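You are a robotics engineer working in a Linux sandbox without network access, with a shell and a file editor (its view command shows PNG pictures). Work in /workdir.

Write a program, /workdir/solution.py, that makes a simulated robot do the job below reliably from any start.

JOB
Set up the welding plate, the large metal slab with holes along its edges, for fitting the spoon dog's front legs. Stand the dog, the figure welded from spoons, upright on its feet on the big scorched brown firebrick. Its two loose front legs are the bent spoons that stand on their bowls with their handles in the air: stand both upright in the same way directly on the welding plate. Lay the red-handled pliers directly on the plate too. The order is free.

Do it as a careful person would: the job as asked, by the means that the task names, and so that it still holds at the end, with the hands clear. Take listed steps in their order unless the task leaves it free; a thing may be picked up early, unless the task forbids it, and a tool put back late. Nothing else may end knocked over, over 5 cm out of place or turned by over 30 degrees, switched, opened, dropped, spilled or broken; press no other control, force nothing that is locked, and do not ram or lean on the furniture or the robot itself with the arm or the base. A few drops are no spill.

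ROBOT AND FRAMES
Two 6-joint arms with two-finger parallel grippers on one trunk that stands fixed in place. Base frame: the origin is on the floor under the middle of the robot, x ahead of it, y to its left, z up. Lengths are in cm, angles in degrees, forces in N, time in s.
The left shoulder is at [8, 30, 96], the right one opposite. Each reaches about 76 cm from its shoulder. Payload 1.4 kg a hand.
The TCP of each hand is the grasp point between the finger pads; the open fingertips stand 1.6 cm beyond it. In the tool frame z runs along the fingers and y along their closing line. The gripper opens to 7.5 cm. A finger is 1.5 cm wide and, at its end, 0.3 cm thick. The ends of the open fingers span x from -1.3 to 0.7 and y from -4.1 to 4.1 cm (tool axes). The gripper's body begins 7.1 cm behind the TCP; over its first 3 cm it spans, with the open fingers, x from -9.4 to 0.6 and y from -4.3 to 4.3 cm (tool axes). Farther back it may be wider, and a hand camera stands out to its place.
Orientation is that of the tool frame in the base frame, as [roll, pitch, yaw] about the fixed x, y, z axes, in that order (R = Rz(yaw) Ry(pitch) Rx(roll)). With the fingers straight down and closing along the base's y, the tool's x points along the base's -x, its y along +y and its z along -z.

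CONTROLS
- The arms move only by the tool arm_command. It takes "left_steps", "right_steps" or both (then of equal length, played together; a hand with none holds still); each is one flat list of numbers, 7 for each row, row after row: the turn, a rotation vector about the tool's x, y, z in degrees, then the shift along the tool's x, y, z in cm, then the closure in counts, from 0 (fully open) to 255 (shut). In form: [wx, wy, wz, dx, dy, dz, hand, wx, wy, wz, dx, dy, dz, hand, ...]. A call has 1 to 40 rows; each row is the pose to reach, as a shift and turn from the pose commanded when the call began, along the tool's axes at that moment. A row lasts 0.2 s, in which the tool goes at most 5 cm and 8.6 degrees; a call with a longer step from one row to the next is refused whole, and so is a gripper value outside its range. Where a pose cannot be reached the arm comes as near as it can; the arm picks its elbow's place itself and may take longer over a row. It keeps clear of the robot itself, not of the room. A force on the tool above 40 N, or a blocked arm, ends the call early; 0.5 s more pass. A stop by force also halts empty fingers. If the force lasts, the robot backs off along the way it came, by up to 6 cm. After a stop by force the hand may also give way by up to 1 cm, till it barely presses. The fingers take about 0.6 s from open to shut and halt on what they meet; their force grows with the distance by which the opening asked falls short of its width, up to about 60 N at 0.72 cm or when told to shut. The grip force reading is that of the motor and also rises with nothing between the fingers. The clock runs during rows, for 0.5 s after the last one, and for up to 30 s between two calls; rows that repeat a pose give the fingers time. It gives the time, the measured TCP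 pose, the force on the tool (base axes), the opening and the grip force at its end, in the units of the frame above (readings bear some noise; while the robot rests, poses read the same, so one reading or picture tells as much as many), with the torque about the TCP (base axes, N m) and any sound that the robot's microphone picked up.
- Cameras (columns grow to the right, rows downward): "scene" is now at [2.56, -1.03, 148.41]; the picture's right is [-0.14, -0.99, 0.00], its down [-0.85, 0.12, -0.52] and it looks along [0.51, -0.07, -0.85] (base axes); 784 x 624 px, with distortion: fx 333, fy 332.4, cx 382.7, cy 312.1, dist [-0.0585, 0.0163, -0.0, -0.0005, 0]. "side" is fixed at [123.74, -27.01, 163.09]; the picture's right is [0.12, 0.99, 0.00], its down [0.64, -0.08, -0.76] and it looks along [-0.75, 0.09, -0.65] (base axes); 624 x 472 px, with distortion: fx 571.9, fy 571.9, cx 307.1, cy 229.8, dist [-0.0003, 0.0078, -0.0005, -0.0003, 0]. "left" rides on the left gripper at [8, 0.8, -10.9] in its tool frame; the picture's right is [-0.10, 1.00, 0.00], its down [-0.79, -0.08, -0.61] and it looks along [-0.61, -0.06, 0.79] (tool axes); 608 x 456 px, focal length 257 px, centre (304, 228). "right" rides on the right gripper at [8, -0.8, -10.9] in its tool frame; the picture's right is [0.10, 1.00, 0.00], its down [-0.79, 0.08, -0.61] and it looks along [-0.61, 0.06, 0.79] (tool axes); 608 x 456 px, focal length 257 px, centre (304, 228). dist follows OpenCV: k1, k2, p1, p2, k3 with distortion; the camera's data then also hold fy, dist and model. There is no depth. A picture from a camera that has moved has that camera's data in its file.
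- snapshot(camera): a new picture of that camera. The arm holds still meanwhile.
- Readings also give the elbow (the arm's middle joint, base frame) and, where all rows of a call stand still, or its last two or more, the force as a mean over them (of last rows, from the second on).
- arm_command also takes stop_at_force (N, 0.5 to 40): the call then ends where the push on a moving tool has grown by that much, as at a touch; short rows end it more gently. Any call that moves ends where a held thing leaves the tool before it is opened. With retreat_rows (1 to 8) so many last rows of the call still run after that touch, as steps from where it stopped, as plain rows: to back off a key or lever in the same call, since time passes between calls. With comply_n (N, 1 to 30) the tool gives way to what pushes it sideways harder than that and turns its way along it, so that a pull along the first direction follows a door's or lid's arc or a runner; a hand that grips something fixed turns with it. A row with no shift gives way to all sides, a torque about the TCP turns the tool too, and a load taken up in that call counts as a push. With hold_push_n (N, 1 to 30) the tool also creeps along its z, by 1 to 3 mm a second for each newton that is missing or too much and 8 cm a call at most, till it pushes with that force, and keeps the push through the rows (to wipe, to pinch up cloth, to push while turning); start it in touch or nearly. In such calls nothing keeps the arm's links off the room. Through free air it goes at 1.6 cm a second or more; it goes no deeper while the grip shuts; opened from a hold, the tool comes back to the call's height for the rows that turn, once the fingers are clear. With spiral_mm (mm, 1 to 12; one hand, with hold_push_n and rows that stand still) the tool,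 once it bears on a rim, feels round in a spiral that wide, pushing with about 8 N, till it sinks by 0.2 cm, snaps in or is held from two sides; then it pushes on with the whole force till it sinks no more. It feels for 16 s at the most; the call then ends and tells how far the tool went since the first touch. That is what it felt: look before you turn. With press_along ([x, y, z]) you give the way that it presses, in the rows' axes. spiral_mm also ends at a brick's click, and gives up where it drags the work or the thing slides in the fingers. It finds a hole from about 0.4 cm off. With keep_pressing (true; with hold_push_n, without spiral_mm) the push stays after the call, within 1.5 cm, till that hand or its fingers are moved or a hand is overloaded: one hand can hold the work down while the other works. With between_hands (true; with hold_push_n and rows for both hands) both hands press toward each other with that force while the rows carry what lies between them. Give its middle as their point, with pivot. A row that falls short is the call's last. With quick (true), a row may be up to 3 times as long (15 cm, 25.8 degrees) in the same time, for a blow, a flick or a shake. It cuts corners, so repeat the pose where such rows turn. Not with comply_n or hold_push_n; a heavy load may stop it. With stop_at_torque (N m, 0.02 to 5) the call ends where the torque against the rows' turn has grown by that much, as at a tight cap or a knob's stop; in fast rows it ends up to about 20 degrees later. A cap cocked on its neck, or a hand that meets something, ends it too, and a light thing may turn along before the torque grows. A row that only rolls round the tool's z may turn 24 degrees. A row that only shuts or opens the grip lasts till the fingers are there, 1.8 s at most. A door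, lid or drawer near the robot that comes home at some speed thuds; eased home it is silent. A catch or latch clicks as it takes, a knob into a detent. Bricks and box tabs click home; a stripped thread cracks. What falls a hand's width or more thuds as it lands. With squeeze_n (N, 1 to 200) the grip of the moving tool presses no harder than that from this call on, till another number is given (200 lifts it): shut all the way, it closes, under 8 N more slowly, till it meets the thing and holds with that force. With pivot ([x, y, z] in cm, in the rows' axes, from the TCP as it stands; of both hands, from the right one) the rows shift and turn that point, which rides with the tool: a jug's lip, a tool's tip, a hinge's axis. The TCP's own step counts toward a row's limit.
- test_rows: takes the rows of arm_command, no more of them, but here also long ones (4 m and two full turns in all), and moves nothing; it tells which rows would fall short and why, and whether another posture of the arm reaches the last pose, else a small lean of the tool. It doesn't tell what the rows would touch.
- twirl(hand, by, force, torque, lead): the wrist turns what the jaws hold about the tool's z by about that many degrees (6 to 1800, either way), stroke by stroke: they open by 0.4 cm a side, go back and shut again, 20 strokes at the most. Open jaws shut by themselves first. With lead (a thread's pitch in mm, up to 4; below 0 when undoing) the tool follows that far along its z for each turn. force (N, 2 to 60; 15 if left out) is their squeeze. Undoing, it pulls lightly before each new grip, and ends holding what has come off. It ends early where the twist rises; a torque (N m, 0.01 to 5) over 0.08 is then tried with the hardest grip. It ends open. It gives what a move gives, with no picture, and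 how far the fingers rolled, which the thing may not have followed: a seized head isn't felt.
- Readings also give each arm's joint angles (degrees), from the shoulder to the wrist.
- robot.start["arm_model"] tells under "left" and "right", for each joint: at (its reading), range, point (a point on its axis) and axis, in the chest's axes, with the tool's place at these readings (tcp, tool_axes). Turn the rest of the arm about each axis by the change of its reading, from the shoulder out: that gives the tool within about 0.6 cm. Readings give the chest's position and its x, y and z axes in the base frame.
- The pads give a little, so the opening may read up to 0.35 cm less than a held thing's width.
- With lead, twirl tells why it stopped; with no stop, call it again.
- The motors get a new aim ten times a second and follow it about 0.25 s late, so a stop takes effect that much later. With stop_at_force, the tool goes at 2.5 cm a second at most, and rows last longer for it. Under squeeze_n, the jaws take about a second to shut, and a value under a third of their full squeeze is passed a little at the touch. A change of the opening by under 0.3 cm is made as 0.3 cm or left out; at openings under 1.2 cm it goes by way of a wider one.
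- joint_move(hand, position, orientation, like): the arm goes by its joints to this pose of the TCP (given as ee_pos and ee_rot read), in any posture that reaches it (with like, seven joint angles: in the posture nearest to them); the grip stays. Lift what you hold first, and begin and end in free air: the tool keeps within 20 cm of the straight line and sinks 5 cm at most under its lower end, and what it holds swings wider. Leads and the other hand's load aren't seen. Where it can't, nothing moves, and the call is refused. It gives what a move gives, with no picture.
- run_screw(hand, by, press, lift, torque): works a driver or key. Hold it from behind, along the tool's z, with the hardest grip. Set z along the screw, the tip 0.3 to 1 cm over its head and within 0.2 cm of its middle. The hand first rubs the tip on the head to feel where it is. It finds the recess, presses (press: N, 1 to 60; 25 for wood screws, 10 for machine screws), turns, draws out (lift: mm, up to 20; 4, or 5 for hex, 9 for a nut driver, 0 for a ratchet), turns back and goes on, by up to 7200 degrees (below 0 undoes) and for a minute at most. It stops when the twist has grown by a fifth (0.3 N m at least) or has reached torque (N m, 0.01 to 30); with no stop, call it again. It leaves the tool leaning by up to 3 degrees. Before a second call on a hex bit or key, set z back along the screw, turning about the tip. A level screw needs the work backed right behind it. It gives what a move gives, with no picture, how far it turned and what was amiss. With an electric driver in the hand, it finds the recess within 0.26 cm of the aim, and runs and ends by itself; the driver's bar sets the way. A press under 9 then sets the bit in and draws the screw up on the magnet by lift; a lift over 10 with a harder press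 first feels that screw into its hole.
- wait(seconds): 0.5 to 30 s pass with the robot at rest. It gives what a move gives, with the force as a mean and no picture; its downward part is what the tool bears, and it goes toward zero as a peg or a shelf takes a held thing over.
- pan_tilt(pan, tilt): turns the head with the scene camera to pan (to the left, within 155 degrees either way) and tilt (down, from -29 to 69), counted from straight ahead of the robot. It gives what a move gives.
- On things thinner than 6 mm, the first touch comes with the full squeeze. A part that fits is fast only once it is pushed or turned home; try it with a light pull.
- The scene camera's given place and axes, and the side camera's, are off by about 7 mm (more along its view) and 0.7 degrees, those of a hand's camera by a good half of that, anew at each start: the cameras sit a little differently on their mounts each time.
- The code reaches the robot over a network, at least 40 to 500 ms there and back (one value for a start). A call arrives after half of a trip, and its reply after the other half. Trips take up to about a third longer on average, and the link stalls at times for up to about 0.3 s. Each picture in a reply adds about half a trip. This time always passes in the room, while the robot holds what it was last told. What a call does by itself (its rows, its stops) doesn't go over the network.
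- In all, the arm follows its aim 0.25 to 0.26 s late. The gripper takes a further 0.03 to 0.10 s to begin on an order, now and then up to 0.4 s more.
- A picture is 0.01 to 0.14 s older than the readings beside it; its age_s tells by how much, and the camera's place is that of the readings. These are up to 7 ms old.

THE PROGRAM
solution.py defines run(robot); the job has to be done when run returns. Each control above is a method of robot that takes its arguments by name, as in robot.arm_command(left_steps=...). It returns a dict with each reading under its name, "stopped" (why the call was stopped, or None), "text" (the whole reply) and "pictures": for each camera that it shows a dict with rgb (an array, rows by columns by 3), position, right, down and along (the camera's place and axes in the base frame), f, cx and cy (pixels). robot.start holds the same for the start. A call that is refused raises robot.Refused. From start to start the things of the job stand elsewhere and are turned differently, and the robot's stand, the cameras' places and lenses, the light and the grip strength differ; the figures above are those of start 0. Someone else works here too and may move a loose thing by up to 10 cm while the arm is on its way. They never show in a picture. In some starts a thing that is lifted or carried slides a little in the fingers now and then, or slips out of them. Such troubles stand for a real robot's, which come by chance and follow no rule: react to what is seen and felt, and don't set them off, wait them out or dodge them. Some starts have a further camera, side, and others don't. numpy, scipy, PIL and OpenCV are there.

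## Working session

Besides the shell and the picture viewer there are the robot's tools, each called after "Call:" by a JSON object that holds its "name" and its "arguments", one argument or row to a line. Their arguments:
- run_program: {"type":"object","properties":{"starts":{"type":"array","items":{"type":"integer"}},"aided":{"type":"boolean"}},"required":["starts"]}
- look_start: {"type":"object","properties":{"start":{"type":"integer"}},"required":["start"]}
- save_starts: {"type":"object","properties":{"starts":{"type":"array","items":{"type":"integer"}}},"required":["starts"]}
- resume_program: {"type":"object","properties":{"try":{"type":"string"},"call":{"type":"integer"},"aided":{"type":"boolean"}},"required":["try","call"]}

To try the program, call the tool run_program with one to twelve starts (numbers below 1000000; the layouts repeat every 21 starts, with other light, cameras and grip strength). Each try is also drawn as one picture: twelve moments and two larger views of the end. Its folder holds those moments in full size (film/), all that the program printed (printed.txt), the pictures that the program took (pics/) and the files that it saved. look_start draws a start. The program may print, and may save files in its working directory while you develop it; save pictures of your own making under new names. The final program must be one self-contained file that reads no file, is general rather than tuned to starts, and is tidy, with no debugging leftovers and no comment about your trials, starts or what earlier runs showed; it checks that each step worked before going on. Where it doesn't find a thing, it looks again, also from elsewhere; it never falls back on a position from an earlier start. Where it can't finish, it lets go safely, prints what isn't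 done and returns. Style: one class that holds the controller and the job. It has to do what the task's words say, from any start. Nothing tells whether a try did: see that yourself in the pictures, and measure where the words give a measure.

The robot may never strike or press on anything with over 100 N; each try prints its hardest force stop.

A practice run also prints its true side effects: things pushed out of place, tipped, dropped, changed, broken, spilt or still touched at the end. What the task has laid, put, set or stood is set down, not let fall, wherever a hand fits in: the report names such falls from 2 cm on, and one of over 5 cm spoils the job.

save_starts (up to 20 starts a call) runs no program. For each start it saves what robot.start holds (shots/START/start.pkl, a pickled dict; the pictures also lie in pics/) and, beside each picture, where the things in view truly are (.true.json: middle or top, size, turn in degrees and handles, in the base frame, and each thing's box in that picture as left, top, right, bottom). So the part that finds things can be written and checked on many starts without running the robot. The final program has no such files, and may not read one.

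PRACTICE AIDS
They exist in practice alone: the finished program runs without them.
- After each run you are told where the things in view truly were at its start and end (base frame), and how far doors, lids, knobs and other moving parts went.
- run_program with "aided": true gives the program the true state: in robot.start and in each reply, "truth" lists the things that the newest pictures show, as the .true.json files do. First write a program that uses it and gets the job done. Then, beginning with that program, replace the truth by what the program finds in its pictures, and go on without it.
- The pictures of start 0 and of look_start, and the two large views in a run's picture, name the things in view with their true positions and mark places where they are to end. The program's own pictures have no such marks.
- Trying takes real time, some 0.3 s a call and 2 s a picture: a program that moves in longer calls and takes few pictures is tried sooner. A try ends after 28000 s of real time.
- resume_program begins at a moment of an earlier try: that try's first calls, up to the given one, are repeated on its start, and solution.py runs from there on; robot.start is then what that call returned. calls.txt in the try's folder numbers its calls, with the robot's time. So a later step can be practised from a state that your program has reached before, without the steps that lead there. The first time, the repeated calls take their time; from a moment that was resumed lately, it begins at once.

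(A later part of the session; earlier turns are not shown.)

```bash
cd /workdir; cat src/p1_geometry.py src/p2_vision.py
```

```text
"""Sets up the welding plate: the spoon dog onto the firebrick, its legs and the pliers onto the plate.

The head camera is calibrated on the plate's holes, and the arms and hand cameras on the bench's
texture and the fingertips. Things are found by fitting their shapes to the edges in the pictures.
What one arm cannot both take and place is set down where the other one reaches it.

Lengths are in cm and angles in degrees; poses are 4x4 matrices in the base frame.
"""
import itertools
from collections import namedtuple

import cv2
import numpy as np
from scipy.spatial import cKDTree
from scipy.spatial.transform import Rotation

HANDS = ('left', 'right')
UP = np.array([0., 0., 1.])


# ---------------------------------------------------------------- poses

def unit(v):
    return v / (np.linalg.norm(v, axis=-1, keepdims=True) + 1e-9)


def turn(x, y, z):
    """The rotation matrix of a rotation vector."""
    return cv2.Rodrigues(np.radians([x, y, z], dtype=float))[0]


def turn_of(rotation):
    return Rotation.from_matrix(rotation).as_rotvec(degrees=True)


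def pose(position=(0, 0, 0), rotation=None):
    result = np.eye(4)
    result[:3, 3] = position
    if rotation is not None:
        result[:3, :3] = rotation
    return result


def standing(x, y, z, yaw):
    return pose((x, y, z), turn(0, 0, yaw))


def yaw_of(frame):
    return np.degrees(np.arctan2(frame[1, 0] - frame[0, 1], frame[0, 0] + frame[1, 1]))


def tilt_of(frame):
    return np.degrees(np.arccos(np.clip(frame[2, 2], -1, 1)))


def inverse(frame):
    return pose(-frame[:3, :3].T @ frame[:3, 3], frame[:3, :3].T)


def apply(frame, points):
    """Points carried by one pose, or by each pose of a stack."""
    return np.asarray(points) @ np.swapaxes(frame[..., :3, :3], -1, -2) + (
        frame[:3, 3] if frame.ndim == 2 else frame[:, None, :3, 3])


def nudge(frame, twist):
    """The pose turned about its own origin and shifted; the twist is in base axes."""
    return pose(frame[:3, 3] + twist[3:], turn(*twist[:3]) @ frame[:3, :3])


def twist_between(start, end):
    return np.r_[turn_of(end[:3, :3] @ start[:3, :3].T), end[:3, 3] - start[:3, 3]]


def alike(first, second, distance, angle):
    return (np.linalg.norm(first[:3, 3] - second[:3, 3]) < distance
            and np.sum(first[:3, :3] * second[:3, :3]) > 1 + 2 * np.cos(np.radians(angle)))


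def raised(frame, height):
    return pose(height * UP) @ frame


def pointing(azimuth, lean, roll=0):
    """The tool's orientation with its fingers leaning from straight down toward an azimuth."""
    return turn(0, 0, azimuth) @ turn(0, -lean, 0) @ np.diag([-1., 1., -1.]) @ turn(0, 0, roll)


def inside_by(corners, points):
    """How far points lie inside a convex polygon with counter-clockwise corners."""
    along = unit(np.roll(corners, -1, 0) - corners)
    offset = points[..., None, :2] - corners
    return (along[:, 0] * offset[..., 1] - along[:, 1] * offset[..., 0]).min(-1)


# ---------------------------------------------------------------- the arms

ARM_BASE = {'left': np.array([6., 30., 96.]), 'right': np.array([6., -30., 96.])}
SHOULDER_OFFSET, UPPER_ARM, FOREARM, FOREARM_BEND, WRIST_LINK = 2., 26.4, 25.22, 13.8, 7.4
WRIST_IN_TOOL = np.array([-4.4, 0., -16.6])
JOINT_RANGE = np.array([[-140, 140], [-80, 110], [2, 175], [-88, 88], [-88, 88], [-118, 118]])
CAMERA_IN_TOOL = {
    hand: pose((8., .82 * side, -10.97), np.array([[-.0975 * side, .9952, 0.],
                                                   [-.7869, -.0772 * side, -.6123],
                                                   [-.6094, -.0597 * side, .7906]]).T)
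    for hand, side in zip(HANDS, (1, -1))}
FULL_OPENING = 7.5

Posture = namedtuple('Posture', 'angles stretch points axes corner')


def posture(hand, tool):
    """Inverse kinematics for one tool pose or a stack: joint angles, the distance from
    shoulder to wrist, each joint's point and axis, and the corner of the L-shaped forearm."""
    fingers = tool[..., :3, 2]
    wrist = tool[..., :3, 3] + tool[..., :3, :3] @ WRIST_IN_TOOL
    up = np.broadcast_to(UP, wrist.shape)
    base = np.broadcast_to(ARM_BASE[hand], wrist.shape)
    out = unit((wrist - base) * [1, 1, 0])
    across = np.cross(up, out)

    def dot(a, b):
        return (a * b).sum(-1)

    def heading(angle):
        return np.sin(angle)[..., None] * out + np.cos(angle)[..., None] * up

    pitch = np.arctan2(dot(fingers, out), fingers[..., 2]) % (2 * np.pi)
    shoulder = base + SHOULDER_OFFSET * out
    forearm_end = wrist - WRIST_LINK * heading(pitch)
    span = forearm_end - shoulder
    stretch = np.linalg.norm(span, axis=-1)
    bend = np.arccos(np.clip((stretch ** 2 - UPPER_ARM ** 2 - FOREARM ** 2) / (2 * UPPER_ARM * FOREARM), -1, 1))
    lift = np.arctan2(dot(span, out), span[..., 2]) - np.arctan2(
        FOREARM * np.sin(bend), UPPER_ARM + FOREARM * np.cos(bend))
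    elbow = bend + np.radians(FOREARM_BEND)
    hinge = heading(pitch + np.pi / 2)
    angles = np.degrees(np.stack([
        np.arctan2(out[..., 1], out[..., 0]), lift, elbow, pitch - lift - elbow,
        np.arcsin(np.clip(dot(fingers, across), -1, 1)),
        np.arctan2(dot(tool[..., :3, 0], np.cross(fingers, hinge)), dot(tool[..., :3, 0], hinge))], -1))
    points = np.stack([base, shoulder, shoulder + UPPER_ARM * heading(lift), forearm_end, wrist, wrist], -2)
    corner = forearm_end - FOREARM * np.cos(np.radians(FOREARM_BEND)) * heading(lift + elbow)
    return Posture(angles, stretch, points, np.stack([up, across, across, across, hinge, fingers], -2), corner)


def tool_at(hand, angles):
    """Forward kinematics: the tool's pose at given joint angles."""
    swing, lift, elbow, wrist, side, roll = angles
    pitches = np.radians([lift, lift + elbow - FOREARM_BEND, lift + elbow + wrist])
    links = np.array([UPPER_ARM, FOREARM, WRIST_LINK])
    plane = turn(0, 0, swing)
    rotation = plane @ turn(0, lift + elbow + wrist, 0) @ turn(-side, 0, 0) @ turn(0, 0, roll)
    return pose(ARM_BASE[hand] + plane @ [SHOULDER_OFFSET + links @ np.sin(pitches), 0, links @ np.cos(pitches)]
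                - rotation @ WRIST_IN_TOOL, rotation)


def line(start, end, step=1.):
    """Poses along the straight way to an end pose, about step cm or twice as many degrees apart."""
    twist = twist_between(start, end)
    count = int(max(np.linalg.norm(twist[:3]) / 2, np.linalg.norm(twist[3:])) / step) + 1
    return np.array([nudge(start, twist * (i + 1) / count) for i in range(count)])


def sweep(hand, start, end):
    """Poses along the way on which each joint turns evenly."""
    first, last = posture(hand, start).angles, posture(hand, end).angles
    count = int(np.abs(last - first).max() / 2.5) + 1
    return np.array([tool_at(hand, first + (last - first) * (i + 1) / count) for i in range(count)])


def reach_margin(hand, tool):
    """Roughly how many cm a tool pose lies within the arm's reach and joint limits."""
    arm = posture(hand, tool)
    free = np.minimum(arm.angles - JOINT_RANGE[:, 0], JOINT_RANGE[:, 1] - arm.angles).min(-1)
    return np.minimum(UPPER_ARM + FOREARM - arm.stretch, free / 4)


def joint_effect(hand, tool):
    """The twist of the tool for one degree at each joint, as a 6x6 matrix."""
    arm = posture(hand, tool)
    return np.vstack([arm.axes.T, np.radians(np.cross(arm.axes, tool[:3, 3] - arm.points)).T])


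# ---------------------------------------------------------------- pictures

# hidden masks the pixels that the robot itself covers; cache keeps the filtered pictures.
View = namedtuple('View', 'rgb frame focal centre dist hidden cache')


def make_view(picture):
    left, _, right = np.linalg.svd(np.array([picture['right'], picture['down'], picture['along']], float).T)
    rgb = np.ascontiguousarray(picture['rgb'])
    return View(rgb, pose(picture['position'], left @ right),
                np.array([picture['f'], picture.get('fy', picture['f'])]),
                np.array([picture['cx'], picture['cy']], float),
                np.array(picture.get('dist', [0] * 5), float), np.zeros(rgb.shape[:2], np.uint8), {})


def project(view, points):
    local = (points - view.frame[:3, 3]) @ view.frame[:3, :3]
    flat = np.clip(local[..., :2] / np.maximum(local[..., 2:], .5), -3, 3)
    if view.dist.any():
        k1, k2, p1, p2, k3 = view.dist
        r = np.minimum(flat[..., :1] ** 2 + flat[..., 1:] ** 2, 3)
        flat = flat * (1 + r * (k1 + r * (k2 + r * k3)) + 2 * (p1 * flat[..., 1:] + p2 * flat[..., :1])) + r * [p2, p1]
    return flat * view.focal + view.centre


def rays(view, pixels):
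    flat = (np.asarray(pixels, float) - view.centre) / view.focal
    if view.dist.any():
        flat = cv2.undistortPoints(flat.reshape(-1, 1, 2), np.eye(3), view.dist).reshape(flat.shape)
    return unit(np.concatenate([flat, np.ones_like(flat[..., :1])], -1)) @ view.frame[:3, :3].T


def at_height(view, pixels, height):
    """Where the rays through pixels meet a level plane."""
    direction, eye = rays(view, pixels), view.frame[:3, 3]
    return eye + direction * ((height - eye[2]) / np.minimum(direction[..., 2], -.02))[..., None]


def sample(image, pixels, outside=0.):
    """Interpolates an image at a two-dimensional array of pixels."""
    return cv2.remap(image, pixels.astype(np.float32), None, cv2.INTER_LINEAR,
                     borderMode=cv2.BORDER_CONSTANT, borderValue=outside)


def look_up(view, image, points, outside):
    """The values of an image at the pixels where a view shows points."""
    columns, rows = np.int32(project(view, points).round()).T
    shown = ((points - view.frame[:3, 3]) @ view.frame[:3, 2] > 1) & (
        (rows >= 0) & (rows < image.shape[0]) & (columns >= 0) & (columns < image.shape[1]))
    return np.where(shown, image[rows * shown, columns * shown], outside)


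def blot(mask, view, balls, value):
    """Paints balls (x, y, z, radius) into a mask."""
    depths = apply(inverse(view.frame), balls[:, :3])[:, 2]
    for pixel, depth, radius in zip(project(view, balls[:, :3]), depths, balls[:, 3]):
        if depth > 5:
            cv2.circle(mask, tuple(map(round, pixel)), round(radius * view.focal[0] / depth), value, -1)


def blurred(image, sigma):
    return cv2.GaussianBlur(image, (0, 0), sigma)


def disc(radius):
    return cv2.getStructuringElement(cv2.MORPH_ELLIPSE, (2 * radius + 1, 2 * radius + 1))


def channel(view, name):
    """The picture as log brightness ('grey'), its negative ('dark'), redness ('red') or brownness ('brown')."""
    if name not in view.cache:
        r, g, b = np.moveaxis(view.rgb.astype(np.float32), -1, 0)
        if name == 'grey':
            view.cache[name] = np.log((r + 2 * g + b) / 4 + 15)
        elif name == 'dark':
            view.cache[name] = -channel(view, 'grey')
        elif name == 'red':
            view.cache[name] = 2 * np.clip((r - g - np.abs(g - b)) / (r + 30) - .1, 0, .5)
        else:
            view.cache[name] = 3 * np.clip((r - b) / (r + b + 30), -.2, .2)
    return view.cache[name]


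def slopes(view, name, sigma):
    """A channel's gradient, scaled to the height of a step, and zero where the robot is seen."""
    if (name, sigma) not in view.cache:
        smooth = blurred(channel(view, name), sigma)
        gradient = np.dstack([cv2.Sobel(smooth, cv2.CV_32F, 1, 0), cv2.Sobel(smooth, cv2.CV_32F, 0, 1)])
        gradient[cv2.dilate(view.hidden, disc(int(sigma + .5))) > 0] = 0
        view.cache[name, sigma] = gradient * np.float32((sigma + .6) * 2.5 / 8)
    return view.cache[name, sigma]


def grain(image):
    """The fine texture of a log brightness image, with its contrast levelled."""
    return np.tanh(12 * (blurred(image, .7) - blurred(image, 4)))


def match_patches(expected, seen, usable, reach, half=10, step=7):
    """Finds patches of one image again in another; gives their pixels in both."""
    padded = cv2.copyMakeBorder(seen, reach, reach, reach, reach, cv2.BORDER_CONSTANT)
    whole = cv2.erode(usable.astype(np.uint8), np.ones((2 * half - 3,) * 2, np.uint8))
    pairs = []
    for y, x in itertools.product(*(range(half, size - half, step) for size in seen.shape)):
        if not whole[y, x]:
            continue
        fit = cv2.matchTemplate(padded[y - half:y + half + 1 + 2 * reach, x - half:x + half + 1 + 2 * reach],
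                                expected[y - half:y + half + 1, x - half:x + half + 1], cv2.TM_CCOEFF_NORMED)
        _, best, _, (i, j) = cv2.minMaxLoc(fit)
        if best > .5 and 0 < i < 2 * reach and 0 < j < 2 * reach:
            pairs.append([x, y, x + i - reach + vertex(*fit[j, i - 1:i + 2]),
                          y + j - reach + vertex(*fit[j - 1:j + 2, i])])
    pairs = np.array(pairs, float).reshape(-1, 4)
    return pairs[:, :2], pairs[:, 2:]


def vertex(before, middle, after):
    """The offset of a peak from the middle one of three samples."""
    return .5 * (before - after) / min(before - 2 * middle + after, -1e-9)


def agreeing(first, second, tolerance, rng):
    """The largest set of ray pairs that one rotation maps onto each other."""
    best = np.zeros(len(first), bool)
    for _ in range(150):
        pair = rng.choice(len(first), 2, replace=False)
        left, _, right = np.linalg.svd(first[pair].T @ second[pair])
        rotation = left @ np.diag([1, 1, np.linalg.det(left @ right)]) @ right
        fits = np.linalg.norm(second @ rotation.T - first, axis=1) < tolerance
        if fits.sum() > best.sum():
            best = fits
    return best
```

```bash
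cd /workdir; cat src/p3_shapes.py src/p4_hand.py src/p4b_grasps.py
```

```text
# ---------------------------------------------------------------- shapes

# A strip is a list of (x, y, z, half width) with its width along y; a dome is an egg-shaped
# half ellipsoid (a whole one if closed). Each thing's origin is on the ground beneath it.
Strip = namedtuple('Strip', 'path half_thickness colour weight', defaults=(.1, 'grey', 1.))
Dome = namedtuple('Dome', 'centre radii rotation closed weight', defaults=((0, 0, 0), False, 1.))
Rim = namedtuple('Rim', 'corners colour weight')
Outline = namedtuple('Outline', 'points tangents outwards weights signs colours')

BOWL = (3.53, 1.98, .55)
BOWL_TAPER = .15
BRICK_HEIGHT = 3.
BRICK_TOP = np.array([[11., 4.1], [-2.3, 8.9], [-13.5, -2.5], [5.7, -9.7]])
PLATE_THICKNESS = 2.
PLATE_TOP = np.array([[15.45, 28.7], [-15.45, 28.7], [-15.45, -28.7], [15.45, -28.7]])
PLATE_HOLES = np.array([[x, y, 0] for x in (-13.95, 13.95) for y in (20.76, 6.62, -7.82, -23.25)])


def mirrored(*parts):
    """The parts together with their mirror images across the thing's middle plane."""
    def image(part):
        if isinstance(part, Strip):
            return part._replace(path=np.multiply(part.path, (1, -1, 1, 1)))
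        if isinstance(part, Rim):
            return part._replace(corners=np.multiply(part.corners, (1, -1, 1))[::-1])
        return part._replace(centre=np.multiply(part.centre, (1, -1, 1)), rotation=np.multiply(part.rotation, (-1, 1, -1)))

    return [*parts, *map(image, parts)]


LEG_SHAPE = [Dome((0, 0, 0), BOWL),
             Strip([(3.75, 0, .5, .25), (4.05, 0, 1.6, .22), (3.93, 0, 3.5, .24), (3.38, 0, 7, .5),
                    (2.82, 0, 10.3, .7), (2.62, 0, 11.9, .4)], weight=.8)]
DOG_SHAPE = mirrored(
    Dome((0, 3.15, 0), BOWL, (0, 0, -6)),
    Strip([(3.8, 2.7, .7, .25), (4.8, 2.5, 2.4, .2), (2.2, 1.65, 7.9, .6), (3.8, 1., 11.7, .65)], weight=.6),
    Dome((-11.3, 1.95, 14.35), (2.1, 1.4, .5), (-12, 96, 0), True, .4)) + [
    Strip([(2.8, 0, 10.85, .56), (-8., 0, 9.3, .25), (-10., 0, 11.35, .25)], weight=.8),
    Strip([(3.6, 0, 10.7, .3), (4.8, 0, 11.3, .2), (5.9, 0, 13, .28), (6.4, 0, 15.5, .55), (6.75, 0, 18.2, .62)],
          weight=.5),
    Dome((-14.2, 0, 11.3), (3.6, 2.05, 1.), (0, -6, 0), True, .6)]
BRICK_SHAPE = [Rim(np.c_[BRICK_TOP[[2, 3, 0, 1]], [BRICK_HEIGHT] * 4], 'brown', 1.),
               Rim(np.c_[BRICK_TOP[[0, 1, 2, 3, 0]], [BRICK_HEIGHT] * 5], 'grey', .7)]
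CLAMP_SHAPE = [Strip([(1., 0, 3.6, 1.), (-7., 0, 7.5, 1.)], .45, 'dark'),
               Strip([(.1, 0, .55, 1.), (-8.9, 0, .6, 1.)], .45, 'dark'),
               Strip([(1., 0, 3.6, 1.), (7., 0, 3.2, 1.)], .3, weight=.5),
               Rim([(-7.2, .7, 7.6), (-7.2, -.7, 7.6)], 'dark', 2.)]
PLIERS_HINGE = pose((5.3, 0, 0))


def handle_swing(angle):
    """How a handle of the pliers moves when it turns about the hinge."""
    return PLIERS_HINGE @ standing(0, 0, 0, -angle) @ inverse(PLIERS_HINGE)


def pliers_shape(gape):
    """The pliers, opened by an angle."""
    def swung(*points):
        points = np.array(points, float)
        return np.c_[apply(handle_swing(gape / 2), points[:, :3]), points[:, 3:]]

    return [Strip([(3.3, 0, .75, 1.3), (5.5, 0, .75, 1.25), (7.3, 0, .75, .95 + gape / 57), (8.5, 0, .75, .55 + gape / 36)],
                  .45, weight=.5)] + mirrored(
        Strip(swung((1.4, 1.4, .8, .85), (-1.5, 1.88, .8, .62), (-5, 2.1, .8, .56), (-8.5, 2., .8, .56)), .75, 'red'),
        Strip(swung((1.7, 1.3, .8, .4), (3.3, .8, .8, .4)), .4, weight=.4),
        Rim(swung((1.6, .8, .9), (1.6, 2., .9)), 'red', 1.5),
        Rim(swung((-8.7, 2.4, .9), (-8.7, 1.6, .9)), 'red', 1.5))


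# The outer and inner edge of the finger on the tool's +y side when it is fully open.
FINGER_OUTLINE = np.array([(.65, 5.32, -3.19), (.65, 4.52, -1.24), (.65, 4.1, 1.6),
                           (.65, 3.75, 1.6), (-.31, 3.75, 1.42), (-2.54, 3.75, -1.29)])


def resampled(path, spacing):
    """Evenly spread points on a polyline (with any further columns), and its direction there."""
    path = np.asarray(path, float)
    steps = np.diff(path[:, :3], axis=0)
    run = np.r_[0, np.cumsum(np.linalg.norm(steps, axis=1))]
    count = max(int(run[-1] / spacing), 2)
    places = (np.arange(count) + .5) * run[-1] / count
    return (np.stack([np.interp(places, run, column) for column in path.T], 1),
            unit(steps)[np.searchsorted(run, places) - 1])


def egg(dome, directions):
    """Points of the unit sphere carried onto a dome."""
    points = directions * dome.radii
    points[:, 1] *= 1 + BOWL_TAPER * directions[:, 0]
    return points @ turn(*dome.rotation).T + dome.centre


def body(parts):
    """Balls (x, y, z, radius) that cover the domes and strips of a shape."""
    balls = [np.zeros((0, 4))]
    angle = np.radians(np.arange(0, 360, 22.5))
    ring = np.c_[np.cos(angle), np.sin(angle), 0 * angle]
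    for part in parts:
        if isinstance(part, Dome):
            points = egg(part, np.vstack([.9 * ring, .45 * ring[::2]]))
            balls.append(np.c_[points, np.full(len(points), .3 + .4 * part.closed)])
        elif isinstance(part, Strip):
            spine, _ = resampled(part.path, .9)
            balls.append(np.c_[spine[:, :3], np.maximum(spine[:, 3], .3)])
    return np.vstack(balls)


def outline(parts, eye, thinnest, spacing=.6):
    """Samples of the edges that a shape shows to an eye in its own frame. Strips are drawn no
    thinner than a blurred picture shows them. A sign of 1 means darker inside, -1 a stronger
    colour inside, and 0 either."""
    pieces = []
    for part in parts:
        if isinstance(part, Dome):
            toward = unit((eye - part.centre) @ turn(*part.rotation) / part.radii)
            side = unit(np.cross(UP, toward))
            count = int(3 * (part.radii[0] + part.radii[1]) / spacing)
            angle = (np.arange(count)[:, None] + .5) * 2 * np.pi / count
            far = np.cross(toward, side)
            near = far if part.closed else np.cross(UP, side)
            points = egg(part, np.cos(angle) * side + np.sin(angle) * np.where(np.sin(angle) > 0, far, near))
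            tangents = unit(np.roll(points, -1, 0) - np.roll(points, 1, 0))
            pieces.append((points, tangents, unit(points - part.centre), part.weight, 0 if part.closed else 1, 'grey'))
        elif isinstance(part, Strip):
            spine, tangents = resampled(part.path, spacing * 1.5)
            outward = unit(np.cross(tangents, eye - spine[:, :3]))
            face = unit(np.cross(tangents, [0, 1, 0]))
            half = np.hypot(spine[:, 3] * (outward * np.cross(face, tangents)).sum(1),
                            part.half_thickness * (outward * face).sum(1))
            for side in (outward, -outward):
                pieces.append((spine[:, :3] + side * np.maximum(half, thinnest)[:, None], tangents, side,
                               part.weight, 0 if part.colour == 'grey' else -1, part.colour))
        else:
            points, tangents = resampled(part.corners, spacing * 1.5)
            pieces.append((points, tangents, np.cross(tangents, UP), part.weight,
                           0 if part.colour == 'grey' else -1, part.colour))
    counts = [len(piece[0]) for piece in pieces]
    columns = list(zip(*pieces))
    return Outline(*map(np.vstack, columns[:3]), *(np.repeat(column, counts) for column in columns[3:]))


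def edge_support(view, edges, frames, sigma):
    """For each pose of a stack and each edge sample, from -1 to 1, how well the picture shows it."""
    pixels = project(view, apply(frames, edges.points))
    middle = frames[len(frames) // 2]
    along, outward = (project(view, apply(middle, edges.points + .1 * way)) - pixels[len(frames) // 2]
                      for way in (edges.tangents, edges.outwards))
    along = unit(along).astype(np.float32)
    normal = along[:, ::-1] * np.float32([1, -1])
    normal *= np.sign((normal * outward).sum(1, keepdims=True))
    support = np.zeros(pixels.shape[:2], np.float32)
    for colour in set(edges.colours):
        chosen = edges.colours == colour
        gradient = sample(slopes(view, colour, sigma), pixels[:, chosen])
        step, clutter = (gradient[..., 0] * way[chosen, 0] + gradient[..., 1] * way[chosen, 1] for way in (normal, along))
        sign = edges.signs[chosen].astype(np.float32)
        step = np.where(sign > 0, np.maximum(step, -.4 * step), np.where(sign < 0, -step, np.abs(step)))
        support[:, chosen] = (step - np.abs(clutter)) / (np.abs(step) + np.abs(clutter) + .2)
    return support


def shape_score(views, parts, frames, sigma, spacing=.6):
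    """The mean edge support of a shape in views, for a stack of poses that lie close together.
    Edges count where they are in sight, and the less the smaller the picture shows them."""
    middle = frames[len(frames) // 2]
    total, weight = 0, .15
    for view in views:
        eye = apply(inverse(middle), view.frame[:3, 3])
        scale = view.focal[0] / np.linalg.norm(eye)
        edges = outline(parts, eye, (sigma + .4) / scale, spacing)
        in_sight = look_up(view, view.hidden, apply(middle, edges.points), 1) == 0
        weights = edges.weights / edges.weights.sum() * min(scale / 5, 2) * in_sight
        total, weight = total + edge_support(view, edges, frames, sigma) @ weights, weight + weights.sum()
    return total / weight


def candidates(views, parts, rest, places, sigma, spacing, count):
    """The poses at which a shape, resting in a given way, fits blurred pictures best, no two alike."""
    found = []
    tiles = np.unique(places[:, :2] // 14, axis=0, return_inverse=True)[1].ravel()
    for tile, yaw in itertools.product(np.unique(tiles), range(0, 360, 12)):
        frames = np.tile(standing(0, 0, 0, yaw) @ rest, ((tiles == tile).sum(), 1, 1))
        frames[:, :3, 3] += places[tiles == tile]
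        scores = shape_score(views, parts, frames, sigma, spacing)
        found += [(scores[i], frames[i]) for i in np.argsort(-scores)[:5]]
    chosen = []
    for _, frame in sorted(found, key=lambda entry: -entry[0]):
        if len(chosen) < count and not any(alike(frame, other, 2, 30) for other in chosen):
            chosen.append(frame)
    return chosen


def nudged_stack(frame, twists, pivot):
    """A pose moved by each of many twists, which are given in its own axes about a pivot."""
    moves = np.tile(np.eye(4), (len(twists), 1, 1))
    moves[:, :3, :3] = Rotation.from_rotvec(twists[:, :3], degrees=True).as_matrix()
    moves[:, :3, 3] = twists[:, 3:] + pivot - moves[:, :3, :3] @ pivot
    return frame @ moves


def climb(score, frame, spread, sigmas, rng, pivot=np.zeros(3), stiffness=0., count=160):
    """Raises score(poses, sigma) by a narrowing random search from blurred to sharp pictures.
    spread is the first search range of the twist; stiffness holds the pose near its start."""
    best, scale = np.zeros(6), np.asarray(spread, float)
    pull = stiffness / np.where(scale > 0, scale, 1) ** 2
    for sigma in sigmas:
        for _ in range(3):
            twists = best + rng.normal(size=(count, 6)) * scale * rng.choice([.3, 1], (count, 1))
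            twists[count // 2] = best
            values = score(nudged_stack(frame, twists, pivot), sigma) - twists ** 2 @ pull
            best, scale = twists[values.argmax()], scale * .72
    return values.max(), nudged_stack(frame, best[None], pivot)[0]


FINGER_BALLS = 8


def hand_balls(opening):
    """Balls (x, y, z, radius) in the tool frame that cover the fingers, the gripper and its camera."""
    fingers = [(x, side * (opening / 2 + y), z, radius) for side in (1, -1) for x, y, z, radius in (
        (-.3, .1, .9, .8), (-.6, .3, -.8, 1.2), (-1.4, .5, -3., 1.9), (-2.2, .6, -5.5, 2.7))]
    body = [(x, y, -8.6, 2.4) for x in (-1.5, -7.) for y in (-3., 0., 3.)]
    return np.array(fingers + body + [(-4.4, 0, -12.5, 3.4), (-4.4, 0, -16.6, 4.), (1.5, 0, -11.5, 1.6),
                                      (4.7, 0, -11.5, 1.6), (8.7, 0, -11.6, 2.6)])


def arm_balls(hand, tool, opening):
    """The centres and radii of balls that cover an arm, for one tool pose or a stack."""
    arm, balls = posture(hand, tool), hand_balls(opening)
    shoulder, elbow, forearm_end, wrist = (arm.points[..., i, :] for i in (1, 2, 3, 4))
    links = [*np.linspace(shoulder, elbow, 6), *np.linspace(arm.corner, forearm_end, 7),
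             (forearm_end + wrist) / 2, wrist - 5 * arm.axes[..., 4, :]]
    return (np.concatenate([apply(tool, balls[:, :3]), np.stack(links, -2)], -2),
            np.r_[balls[:, 3], [5.5] * 6, [4.5] * 9])


def finger_edges(opening):
    """The outline samples of both fingers in the tool frame."""
    points, tangents = resampled(FINGER_OUTLINE - [0, (FULL_OPENING - opening) / 2, 0], .12)
    eye = CAMERA_IN_TOOL['left'][:3, 3] * [1, 0, 1]
    outwards = unit(np.cross(tangents, points - eye))
    both = [np.vstack([part, part * [1, -1, 1]]) for part in (points, tangents, outwards)]
    ones = np.ones(len(both[0]))
    return Outline(*both, ones, ones, np.full(len(ones), 'grey'))


# ---------------------------------------------------------------- the things and how to hold them

# frame is the tool's pose on the thing, widths are what the shut fingers may read on it,
# and twist is how the thing moves as they shut.
Grasp = namedtuple('Grasp', 'frame opening widths cost twist', defaults=(np.eye(4),))
# How a thing is searched for: grid and edge spacing in cm, blur in pixels, the least
# local contrast at its place and the least score that counts as found.
Search = namedtuple('Search', 'grid spacing sigma contrast score')
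# rests are the poses in which the thing can come to lie on level ground, the proper one first.
Model = namedtuple('Model', 'parts balls search grasps rests')

FINGERTIPS = np.array([(x, y, z) for y in (-.6, .6) for x, z in ((.65, 1.6), (-.31, 1.42))])
STANDOFF = 7.
LIFT = 3.


def leg_grasps():
    """The faces of the handle; by its thin edges it would squirt out. A hand that comes
    somewhat askew turns the leg as it shuts."""
    point = pose((2.97, 0, 9.4))
    for side, lean, skew in itertools.product((90, 270), (25, 35, 45, 55), (0, 22, -22)):
        twist = point @ standing(0, 0, 0, skew) @ inverse(point)
        yield Grasp(twist @ point @ pose(rotation=turn(0, -9.6, 0) @ pointing(side, lean)) @ pose((0, 0, .3)),
                    3.8, (.03, .6), abs(lean - 35) / 100 + abs(skew) / 50, twist)


def dog_grasps():
    """The faces of the tail; held by the tail's edges, the dog would swing head down."""
    for side, lean in itertools.product((90, 270), (30, 40, 48, 55, 62)):
        yield Grasp(pose((6.46, 0, 15.9), turn(0, 7, 0) @ pointing(side, lean)) @ pose((0, 0, 1)),
                    4., (.03, .6), abs(lean - 50) / 100)


def pliers_grasps(gape):
    """One handle, near the middle of the pliers, with the hand leaning in from that side."""
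    for sign, side, lean, roll in itertools.product((1, -1), (0, 180), (-33, -15, 20, 42), (0, 12, 23)):
        rotation = turn(0, 0, -5 * sign) @ turn(-sign * roll, 0, 0) @ pointing(side, lean)
        yield Grasp(handle_swing(sign * gape / 2) @ pose((-1.4, 1.88 * sign, .8), rotation),
                    2.9, (.8, 2.2), roll / 60 + .2 * (lean > 0))


def make_model(parts, search, grasps=(), fallen=()):
    return Model(parts, body(parts), search, list(grasps), [np.eye(4), *fallen])


LEG = make_model(LEG_SHAPE, Search(.5, 1., 1.3, .15, .19), leg_grasps())
# The forms that each thing may have, the usual one first.
MODELS = {
    'brick': [make_model(BRICK_SHAPE, Search(1.3, 1.5, 2.5, 0., .22))],
    'dog': [make_model(DOG_SHAPE, Search(.8, 1.8, 1.8, .15, .18), dog_grasps())],
    'pliers': [make_model(pliers_shape(gape), Search(.8, 1.3, 1.8, .13, .3), pliers_grasps(gape))
               for gape in (0, 5, 10, 15, 20, 25)],
    'clamp': [make_model(CLAMP_SHAPE, Search(.8, 1.5, 2., .16, .3))],
    'first leg': [LEG],
    'second leg': [LEG],
}


def footprint(model, rest):
    """The points of a resting thing that have to lie over its support: all that is low, and its middle."""
    points = apply(rest, model.balls[:, :3])
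    return np.vstack([points[points[:, 2] < 1][::2], (points.min(0) + points.max(0)) / 2])


def grasps_at_rest(model, rest):
    """The grasps that come from above on a resting thing, drawn back till the fingertips clear the ground."""
    for grasp in model.grasps:
        tool = rest @ grasp.frame
        if tool[2, 2] < -.4:
            back = min(apply(tool, FINGERTIPS)[:, 2].min(), 0) / tool[2, 2]
            if back < 1.7:
                yield grasp._replace(frame=grasp.frame @ pose((0, 0, -back)))
```

```bash
cd /workdir; cat src/p5_class.py
```

```text
# ---------------------------------------------------------------- the job

BENCH_HEIGHT = 85.
HEAD_AIMS = ((-8, 52), (-25, 50), (12, 50), (-8, 40))
# At rest the hands leave the head's view free, and their cameras see the bench from both sides.
REST = {'left': pose((36, 37, 109), pointing(-25, 32)), 'right': pose((36, -45, 109), pointing(20, 34))}
LOOKOUTS = {'left': (pose((38, 24, 108), pointing(-10, 25)), pose((42, 14, 110), pointing(-45, 30))),
            'right': (pose((38, -32, 110), pointing(0, 30)), pose((40, -16, 111), pointing(35, 33)))}

# Where the unknowns lie in the calibration state, and how far each may be expected to be off.
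HEAD, PLATE = np.arange(0, 6), np.arange(6, 10)
JOINTS = {'left': np.arange(10, 16), 'right': np.arange(28, 34)}
MOUNT = {hand: JOINTS[hand] + 6 for hand in HANDS}
SLACK = {hand: JOINTS[hand] + 12 for hand in HANDS}
SLACK_SPREAD = np.array([.25] * 3 + [.12] * 3)
STATE_SPREAD = np.r_[[.45] * 3, .4, .4, .6, 20, 20, .4, 20,
                     np.tile(np.r_[.9, .9, .9, 1.5, 1.5, 2.5, [.3] * 3, .25, .25, .35, SLACK_SPREAD], 2)]


SUPPORTS = {'dog': 'brick', 'first leg': 'plate', 'second leg': 'plate', 'pliers': 'plate'}
MOST_ATTEMPTS = 7
ARM_ZONE = 70.
STOPOVER_COST = 2.
RULED_OUT = 10.
RADII = (80, 54, 48, 42, 36, 30)
Fit = namedtuple('Fit', 'score frame model')
Sighting = namedtuple('Sighting', 'frame views')
Move = namedtuple('Move', 'cost name hand grasp goal goals costs')


def best_fit(fits):
    return max(fits, key=lambda fit: fit.score, default=Fit(0, None, None))


def risk_of(gap, comfortable):
    """Nothing from a comfortable gap on, 1 where the gap closes, and ruled out beyond that."""
    return np.clip(1 - gap / comfortable, 0, 2) ** 2 + RULED_OUT * (gap < 0)


def contact_risk(gap, comfortable, tight):
    """The risk of a gap to something solid, which rises steeply once the gap gets tight."""
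    return risk_of(gap, comfortable) + 4 * np.clip(1 - gap / tight, 0, 1) ** 2


def least(costs):
    """The least of several arrays of costs, place by place."""
    return np.min(costs, 0) if costs else np.inf


def reach_risk(hand, tool):
    return 1.5 * risk_of(reach_margin(hand, tool) - .4, 2.8)


def drawn_in(hand, tool, distance, rise):
    """A pose, or a stack of them, shifted toward an arm's base and upward."""
    result = tool.copy()
    result[..., :3, 3] += distance * unit((ARM_BASE[hand] - tool[..., :3, 3]) * [1, 1, 0]) + rise * UP
    return result


class Trouble(Exception):
    """A step did not work out."""


class Slip(Trouble):
    """The held thing has left the fingers."""


class PlateSetter:
    """Calibrates the robot, finds the things and moves them to their places."""

    def __init__(self, robot):
        self.robot = robot
        self.readings = robot.start
        self.rng = np.random.default_rng(0)
        self.state = np.zeros(len(STATE_SPREAD))
        self.covariance = np.diag(STATE_SPREAD ** 2)
        self.commanded = {hand: self.read_pose(hand) for hand in HANDS}
        self.closure = dict.fromkeys(HANDS, 0)
        self.overview = None
        self.things = {}
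        self.models = {name: forms[0] for name, forms in MODELS.items()}
        self.unseen = set(MODELS)
        self.dropped = set()
        self.doubted = set()
        self.sightings = {}
        self.odds = np.zeros((1, 4))
        self.hold = self.load = None
        self.attempts = dict.fromkeys(SUPPORTS, 0)

    # ------------------------------------------------------------ calibration

    def read_pose(self, hand):
        rotation = Rotation.from_euler('xyz', self.readings[hand + '_ee_rot'], degrees=True)
        return pose(self.readings[hand + '_ee_pos'], rotation.as_matrix())

    def opening(self, hand):
        return self.readings[hand + '_gripper_width']

    def tool_pose(self, hand):
        """Where the tool truly is."""
        reading = self.read_pose(hand)
        return nudge(reading, joint_effect(hand, reading) @ self.state[JOINTS[hand]] + self.state[SLACK[hand]])

    def reading_for(self, hand, tool):
        """What the arm reads when the tool truly is at a pose."""
        reading = tool
        for _ in range(2):
            reading = nudge(tool, -joint_effect(hand, reading) @ self.state[JOINTS[hand]] - self.state[SLACK[hand]])
        return reading

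    @staticmethod
    def head_view(raw, state):
        return raw._replace(frame=raw.frame @ nudge(np.eye(4), state[HEAD]))

    @staticmethod
    def camera_mount(hand, state):
        return CAMERA_IN_TOOL[hand] @ nudge(np.eye(4), state[MOUNT[hand]])

    def plate_pose(self, state=None):
        x, y, z, yaw = (self.state if state is None else state)[PLATE]
        return standing(x, y, BENCH_HEIGHT + PLATE_THICKNESS + z, yaw)

    def fused(self, misfit, unknowns, start=None):
        """The state and covariance that also explain misfit(state), an array of pixel errors in
        units of their noise. Starting from a given state, outliers get little weight."""
        prior = np.linalg.inv(self.covariance)
        state = (self.state if start is None else start).copy()
        for round_ in range(4):
            errors = misfit(state)
            jacobian = np.zeros((errors.size, len(state)))
            for index in unknowns:
                probe = state.copy()
                probe[index] += .01
                jacobian[:, index] = (misfit(probe) - errors).ravel() / .01
            weights = np.repeat(1 / (1 + (errors ** 2).sum(1)), 2)
            if start is None and round_ == 0:
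                weights[:] = 1
            information = prior + jacobian.T @ (jacobian * weights[:, None])
            state -= np.linalg.solve(information, prior @ (state - self.state) + jacobian.T @ (weights * errors.ravel()))
        return state, np.linalg.inv(information)

    def find_holes(self, view):
        """Pixels of the round dark spots that could be the plate's holes."""
        cell = .2
        x, y = np.meshgrid(np.arange(20, 100, cell), np.arange(-90, 70, cell), indexing='ij')
        pixels = project(view, np.dstack([x, y, np.full_like(x, self.plate_pose()[2, 3])]))
        top = sample(np.where(view.hidden, np.float32(0), channel(view, 'grey')), pixels)
        ring = disc(8) - np.pad(disc(6), 2)
        darkness = cv2.erode(blurred(top, 1), ring) - blurred(top, 2)
        peaks = np.argwhere((darkness > .4) & (darkness == cv2.dilate(darkness, disc(5))) & (top > 0))
        spots = []
        for i, j in sorted(peaks, key=lambda peak: -darkness[tuple(peak)])[:25]:
            window = np.s_[max(i - 6, 0):i + 7, max(j - 6, 0):j + 7]
            brightness = np.exp(top[window])
            weights = np.clip(.7 - brightness / np.percentile(brightness, 80), 0, .3)
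            if 25 < weights.sum() / .3 < 80:
                spots.append((pixels[window] * weights[..., None]).sum((0, 1)) / weights.sum())
        return np.array(spots).reshape(-1, 2)

    def locate_plate(self, raw):
        """Finds the plate by the pattern of its holes and calibrates the head camera on it."""
        view = self.head_view(raw, self.state)
        pixels = self.find_holes(view)
        if len(pixels) < 4:
            return False
        spots = at_height(view, pixels, self.plate_pose()[2, 3])[:, :2] @ [1, 1j]
        holes = PLATE_HOLES[:, :2] @ [1, 1j]
        best = 0
        for a, b in itertools.combinations(range(len(spots)), 2):
            for i, j in itertools.permutations(range(len(holes)), 2):
                factor = (spots[b] - spots[a]) / (holes[j] - holes[i])
                if abs(abs(factor) - 1) < .04:
                    centre = spots[a] - factor * holes[i]
                    gaps = np.abs((centre + factor * holes)[:, None] - spots)
                    merit = np.clip(1 - gaps.min(1) ** 2, 0, 1).sum()
                    if merit > best:
                        best, match = merit, (centre, factor, gaps.min(1) < 1, gaps.argmin(1))
        if best < 4.3:
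            return False
        centre, factor, seen, spot = match
        self.state[PLATE[[0, 1, 3]]] = centre.real, centre.imag, np.degrees(np.angle(factor))
        loose = PLATE[[0, 1, 3]]
        self.covariance[loose], self.covariance[:, loose] = 0, 0
        self.covariance[loose, loose] = STATE_SPREAD[loose] ** 2
        self.state, self.covariance = self.fused(
            lambda state: (project(self.head_view(raw, state), apply(self.plate_pose(state), PLATE_HOLES[seen]))
                           - pixels[spot[seen]]) / .5, np.r_[HEAD, PLATE])
        return True

    def plate_corners(self):
        return apply(self.plate_pose(), np.c_[PLATE_TOP, np.zeros(4)])[:, :2]

    def ground_level(self):
        return self.plate_pose()[2, 3] - PLATE_THICKNESS

    def ground_points(self, view, pixels):
        """Where rays meet the bare plate or bench, and whether it is the plate."""
        height = self.plate_pose()[2, 3]
        on_plate = inside_by(self.plate_corners(), at_height(view, pixels, height)) > 0
        return at_height(view, pixels, height - PLATE_THICKNESS * ~on_plate), on_plate

    def calibrate_fingers(self, hand, raw):
        """Tells from the fingers' outlines how the camera sits on the hand."""
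        view = raw._replace(frame=self.camera_mount(hand, self.state), hidden=np.zeros_like(raw.hidden), cache={})
        edges = finger_edges(self.opening(hand))
        doubt = np.sqrt(np.diag(self.covariance)[MOUNT[hand][3]])
        _, found = climb(lambda frames, sigma: edge_support(view, edges, frames, sigma).mean(1), np.eye(4),
                         [.3, .3, .3, .3, .3, .3], (3, 2, 1.2, .8) if doubt > .15 else (2, 1.2, .8), self.rng)
        support = edge_support(view, edges, found[None], .8)[0]
        if min(half.mean() for half in np.split(support, 2)) > .4:
            marks = edges.points[np.linspace(0, len(support) - 1, 8).astype(int)]
            pixels = project(view, apply(found, marks))
            self.state, self.covariance = self.fused(
                lambda state: project(raw._replace(frame=self.camera_mount(hand, state)), marks) - pixels, MOUNT[hand])

    def mask_gripper(self, hand, raw):
        """Marks the fingers and the gripper's body in a hand picture."""
        view = raw._replace(frame=self.camera_mount(hand, self.state))
        finger = np.vstack([(.65, 6.1, -6.), FINGER_OUTLINE, (-4.6, 3.75, -3.9), (-6., 3.75, -7.)])
        finger -= [0, (FULL_OPENING - self.opening(hand)) / 2, 0]
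        body = np.array([(x, y, z) for x, z in ((0., -5.2), (.65, -10.)) for y in (-6.2, 6.2)])
        for part in (finger, finger * [1, -1, 1]):
            cv2.fillPoly(raw.hidden, [project(view, part).astype(np.int32)], 1)
        cv2.fillConvexPoly(raw.hidden, cv2.convexHull(project(view, body).astype(np.int32)), 1)
        raw.hidden[:] = cv2.dilate(raw.hidden, disc(3))

    def calibrate_hand(self, hand, raw):
        """Finds the hand camera's true pose by matching the bench's texture to the overview.
        Gives the calibrated view, and whether the match succeeded."""
        reading = raw.frame @ inverse(CAMERA_IN_TOOL[hand])
        effect = joint_effect(hand, reading)
        slack = SLACK[hand]
        self.state[slack], self.covariance[slack], self.covariance[:, slack] = 0, 0, 0
        self.covariance[slack, slack] = SLACK_SPREAD ** 2

        def hand_view(state):
            return raw._replace(
                frame=nudge(reading, effect @ state[JOINTS[hand]] + state[slack]) @ self.camera_mount(hand, state))

        rows, columns = raw.hidden.shape
        grid = np.dstack(np.meshgrid(np.arange(columns), np.arange(rows)))
        seen = grain(cv2.pyrDown(channel(raw, 'grey')))
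        doubt = np.sqrt(np.trace(effect[:3] @ self.covariance[np.ix_(JOINTS[hand], JOINTS[hand])] @ effect[:3].T))
        state = self.state
        for reach in (22, 7, 3) if doubt > 1.5 else (7, 3):
            view, head = hand_view(state), self.head_view(self.overview, state)
            source = project(head, self.ground_points(view, grid)[0])
            usable = (sample(self.bare, source) > 0) & (rays(view, grid)[..., 2] < -.25) & (raw.hidden == 0)
            expected = grain(cv2.pyrDown(sample(channel(head, 'grey'), source)))
            origins, pixels = (2 * half_size for half_size in match_patches(expected, seen, usable[::2, ::2], reach))
            if len(origins) > 12 and reach > 3:
                keep = agreeing(rays(view, origins), rays(view, pixels), .015, self.rng)
                origins, pixels = origins[keep], pixels[keep]
            if len(origins) <= 12:
                return hand_view(self.state), False
            points, on_plate = self.ground_points(view, origins)
            marks = project(head, points)

            def misfit(state):
                heights = self.plate_pose(state)[2, 3] - PLATE_THICKNESS * ~on_plate
                points = at_height(self.head_view(self.overview, state), marks, heights)
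                return (project(hand_view(state), points) - pixels) / 1.5

            state, covariance = self.fused(misfit, np.r_[HEAD, PLATE[2], JOINTS[hand], MOUNT[hand], slack],
                                           state if reach == 3 else None)
        matched = (np.linalg.norm(misfit(state), axis=1) < 1).sum() > 15
        if matched:
            self.state, self.covariance = state, covariance
        return hand_view(self.state), matched

    # ------------------------------------------------------------ seeing

    def snapshot(self, camera):
        return make_view(self.robot.snapshot(camera=camera)['pictures'][camera])

    def hand_look(self, hand):
        """A calibrated picture of a hand's camera."""
        raw = self.snapshot(hand)
        if self.closure[hand] < 200:
            self.calibrate_fingers(hand, raw)
        self.mask_gripper(hand, raw)
        return self.calibrate_hand(hand, raw)

    def head_snapshot(self):
        """A picture of the head camera with the arms masked."""
        raw = self.snapshot('scene')
        view = self.head_view(raw, self.state)
        for hand in HANDS:
            centres, radii = arm_balls(hand, self.tool_pose(hand), self.opening(hand))
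            blot(raw.hidden, view, np.c_[centres, 1.1 * radii + .5], 1)
        return raw

    def surface_masks(self, view):
        """Splits a picture of the work area into bare surface and clutter, which is dark or coloured."""
        rows, columns = view.hidden.shape
        points, _ = self.ground_points(view, np.dstack(np.meshgrid(np.arange(columns), np.arange(rows))))
        grey = blurred(channel(view, 'grey'), .8)
        near = (np.abs(points[..., 0] - 65) < 45) & (np.abs(points[..., 1]) < 75) & (view.hidden == 0)
        light = near & (grey > np.percentile(grey[near], 85) - .9)
        tint = np.log(blurred(view.rgb.astype(np.float32), 1) + 20)
        tint = tint - tint.mean(-1, keepdims=True)
        coloured = np.linalg.norm(tint - np.median(tint[light], 0), axis=-1) > .12
        level = cv2.medianBlur(np.uint8(grey * 40), 41) / 40
        odd = (np.abs(grey - level) > .55) | (grey < np.median(grey[light]) - 1.1)
        clutter = cv2.morphologyEx(np.uint8((odd | coloured) & near), cv2.MORPH_CLOSE, disc(2))
        blot(clutter, view, np.c_[apply(self.plate_pose(), PLATE_HOLES), np.full(len(PLATE_HOLES), 1.3)], 0)
        return np.uint8(near & (clutter == 0)), clutter

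    def set_overview(self, raw):
        """Keeps a head picture as the map of the bench."""
        self.overview = raw
        self.bare, self.clutter = self.surface_masks(self.head_view(raw, self.state))
```

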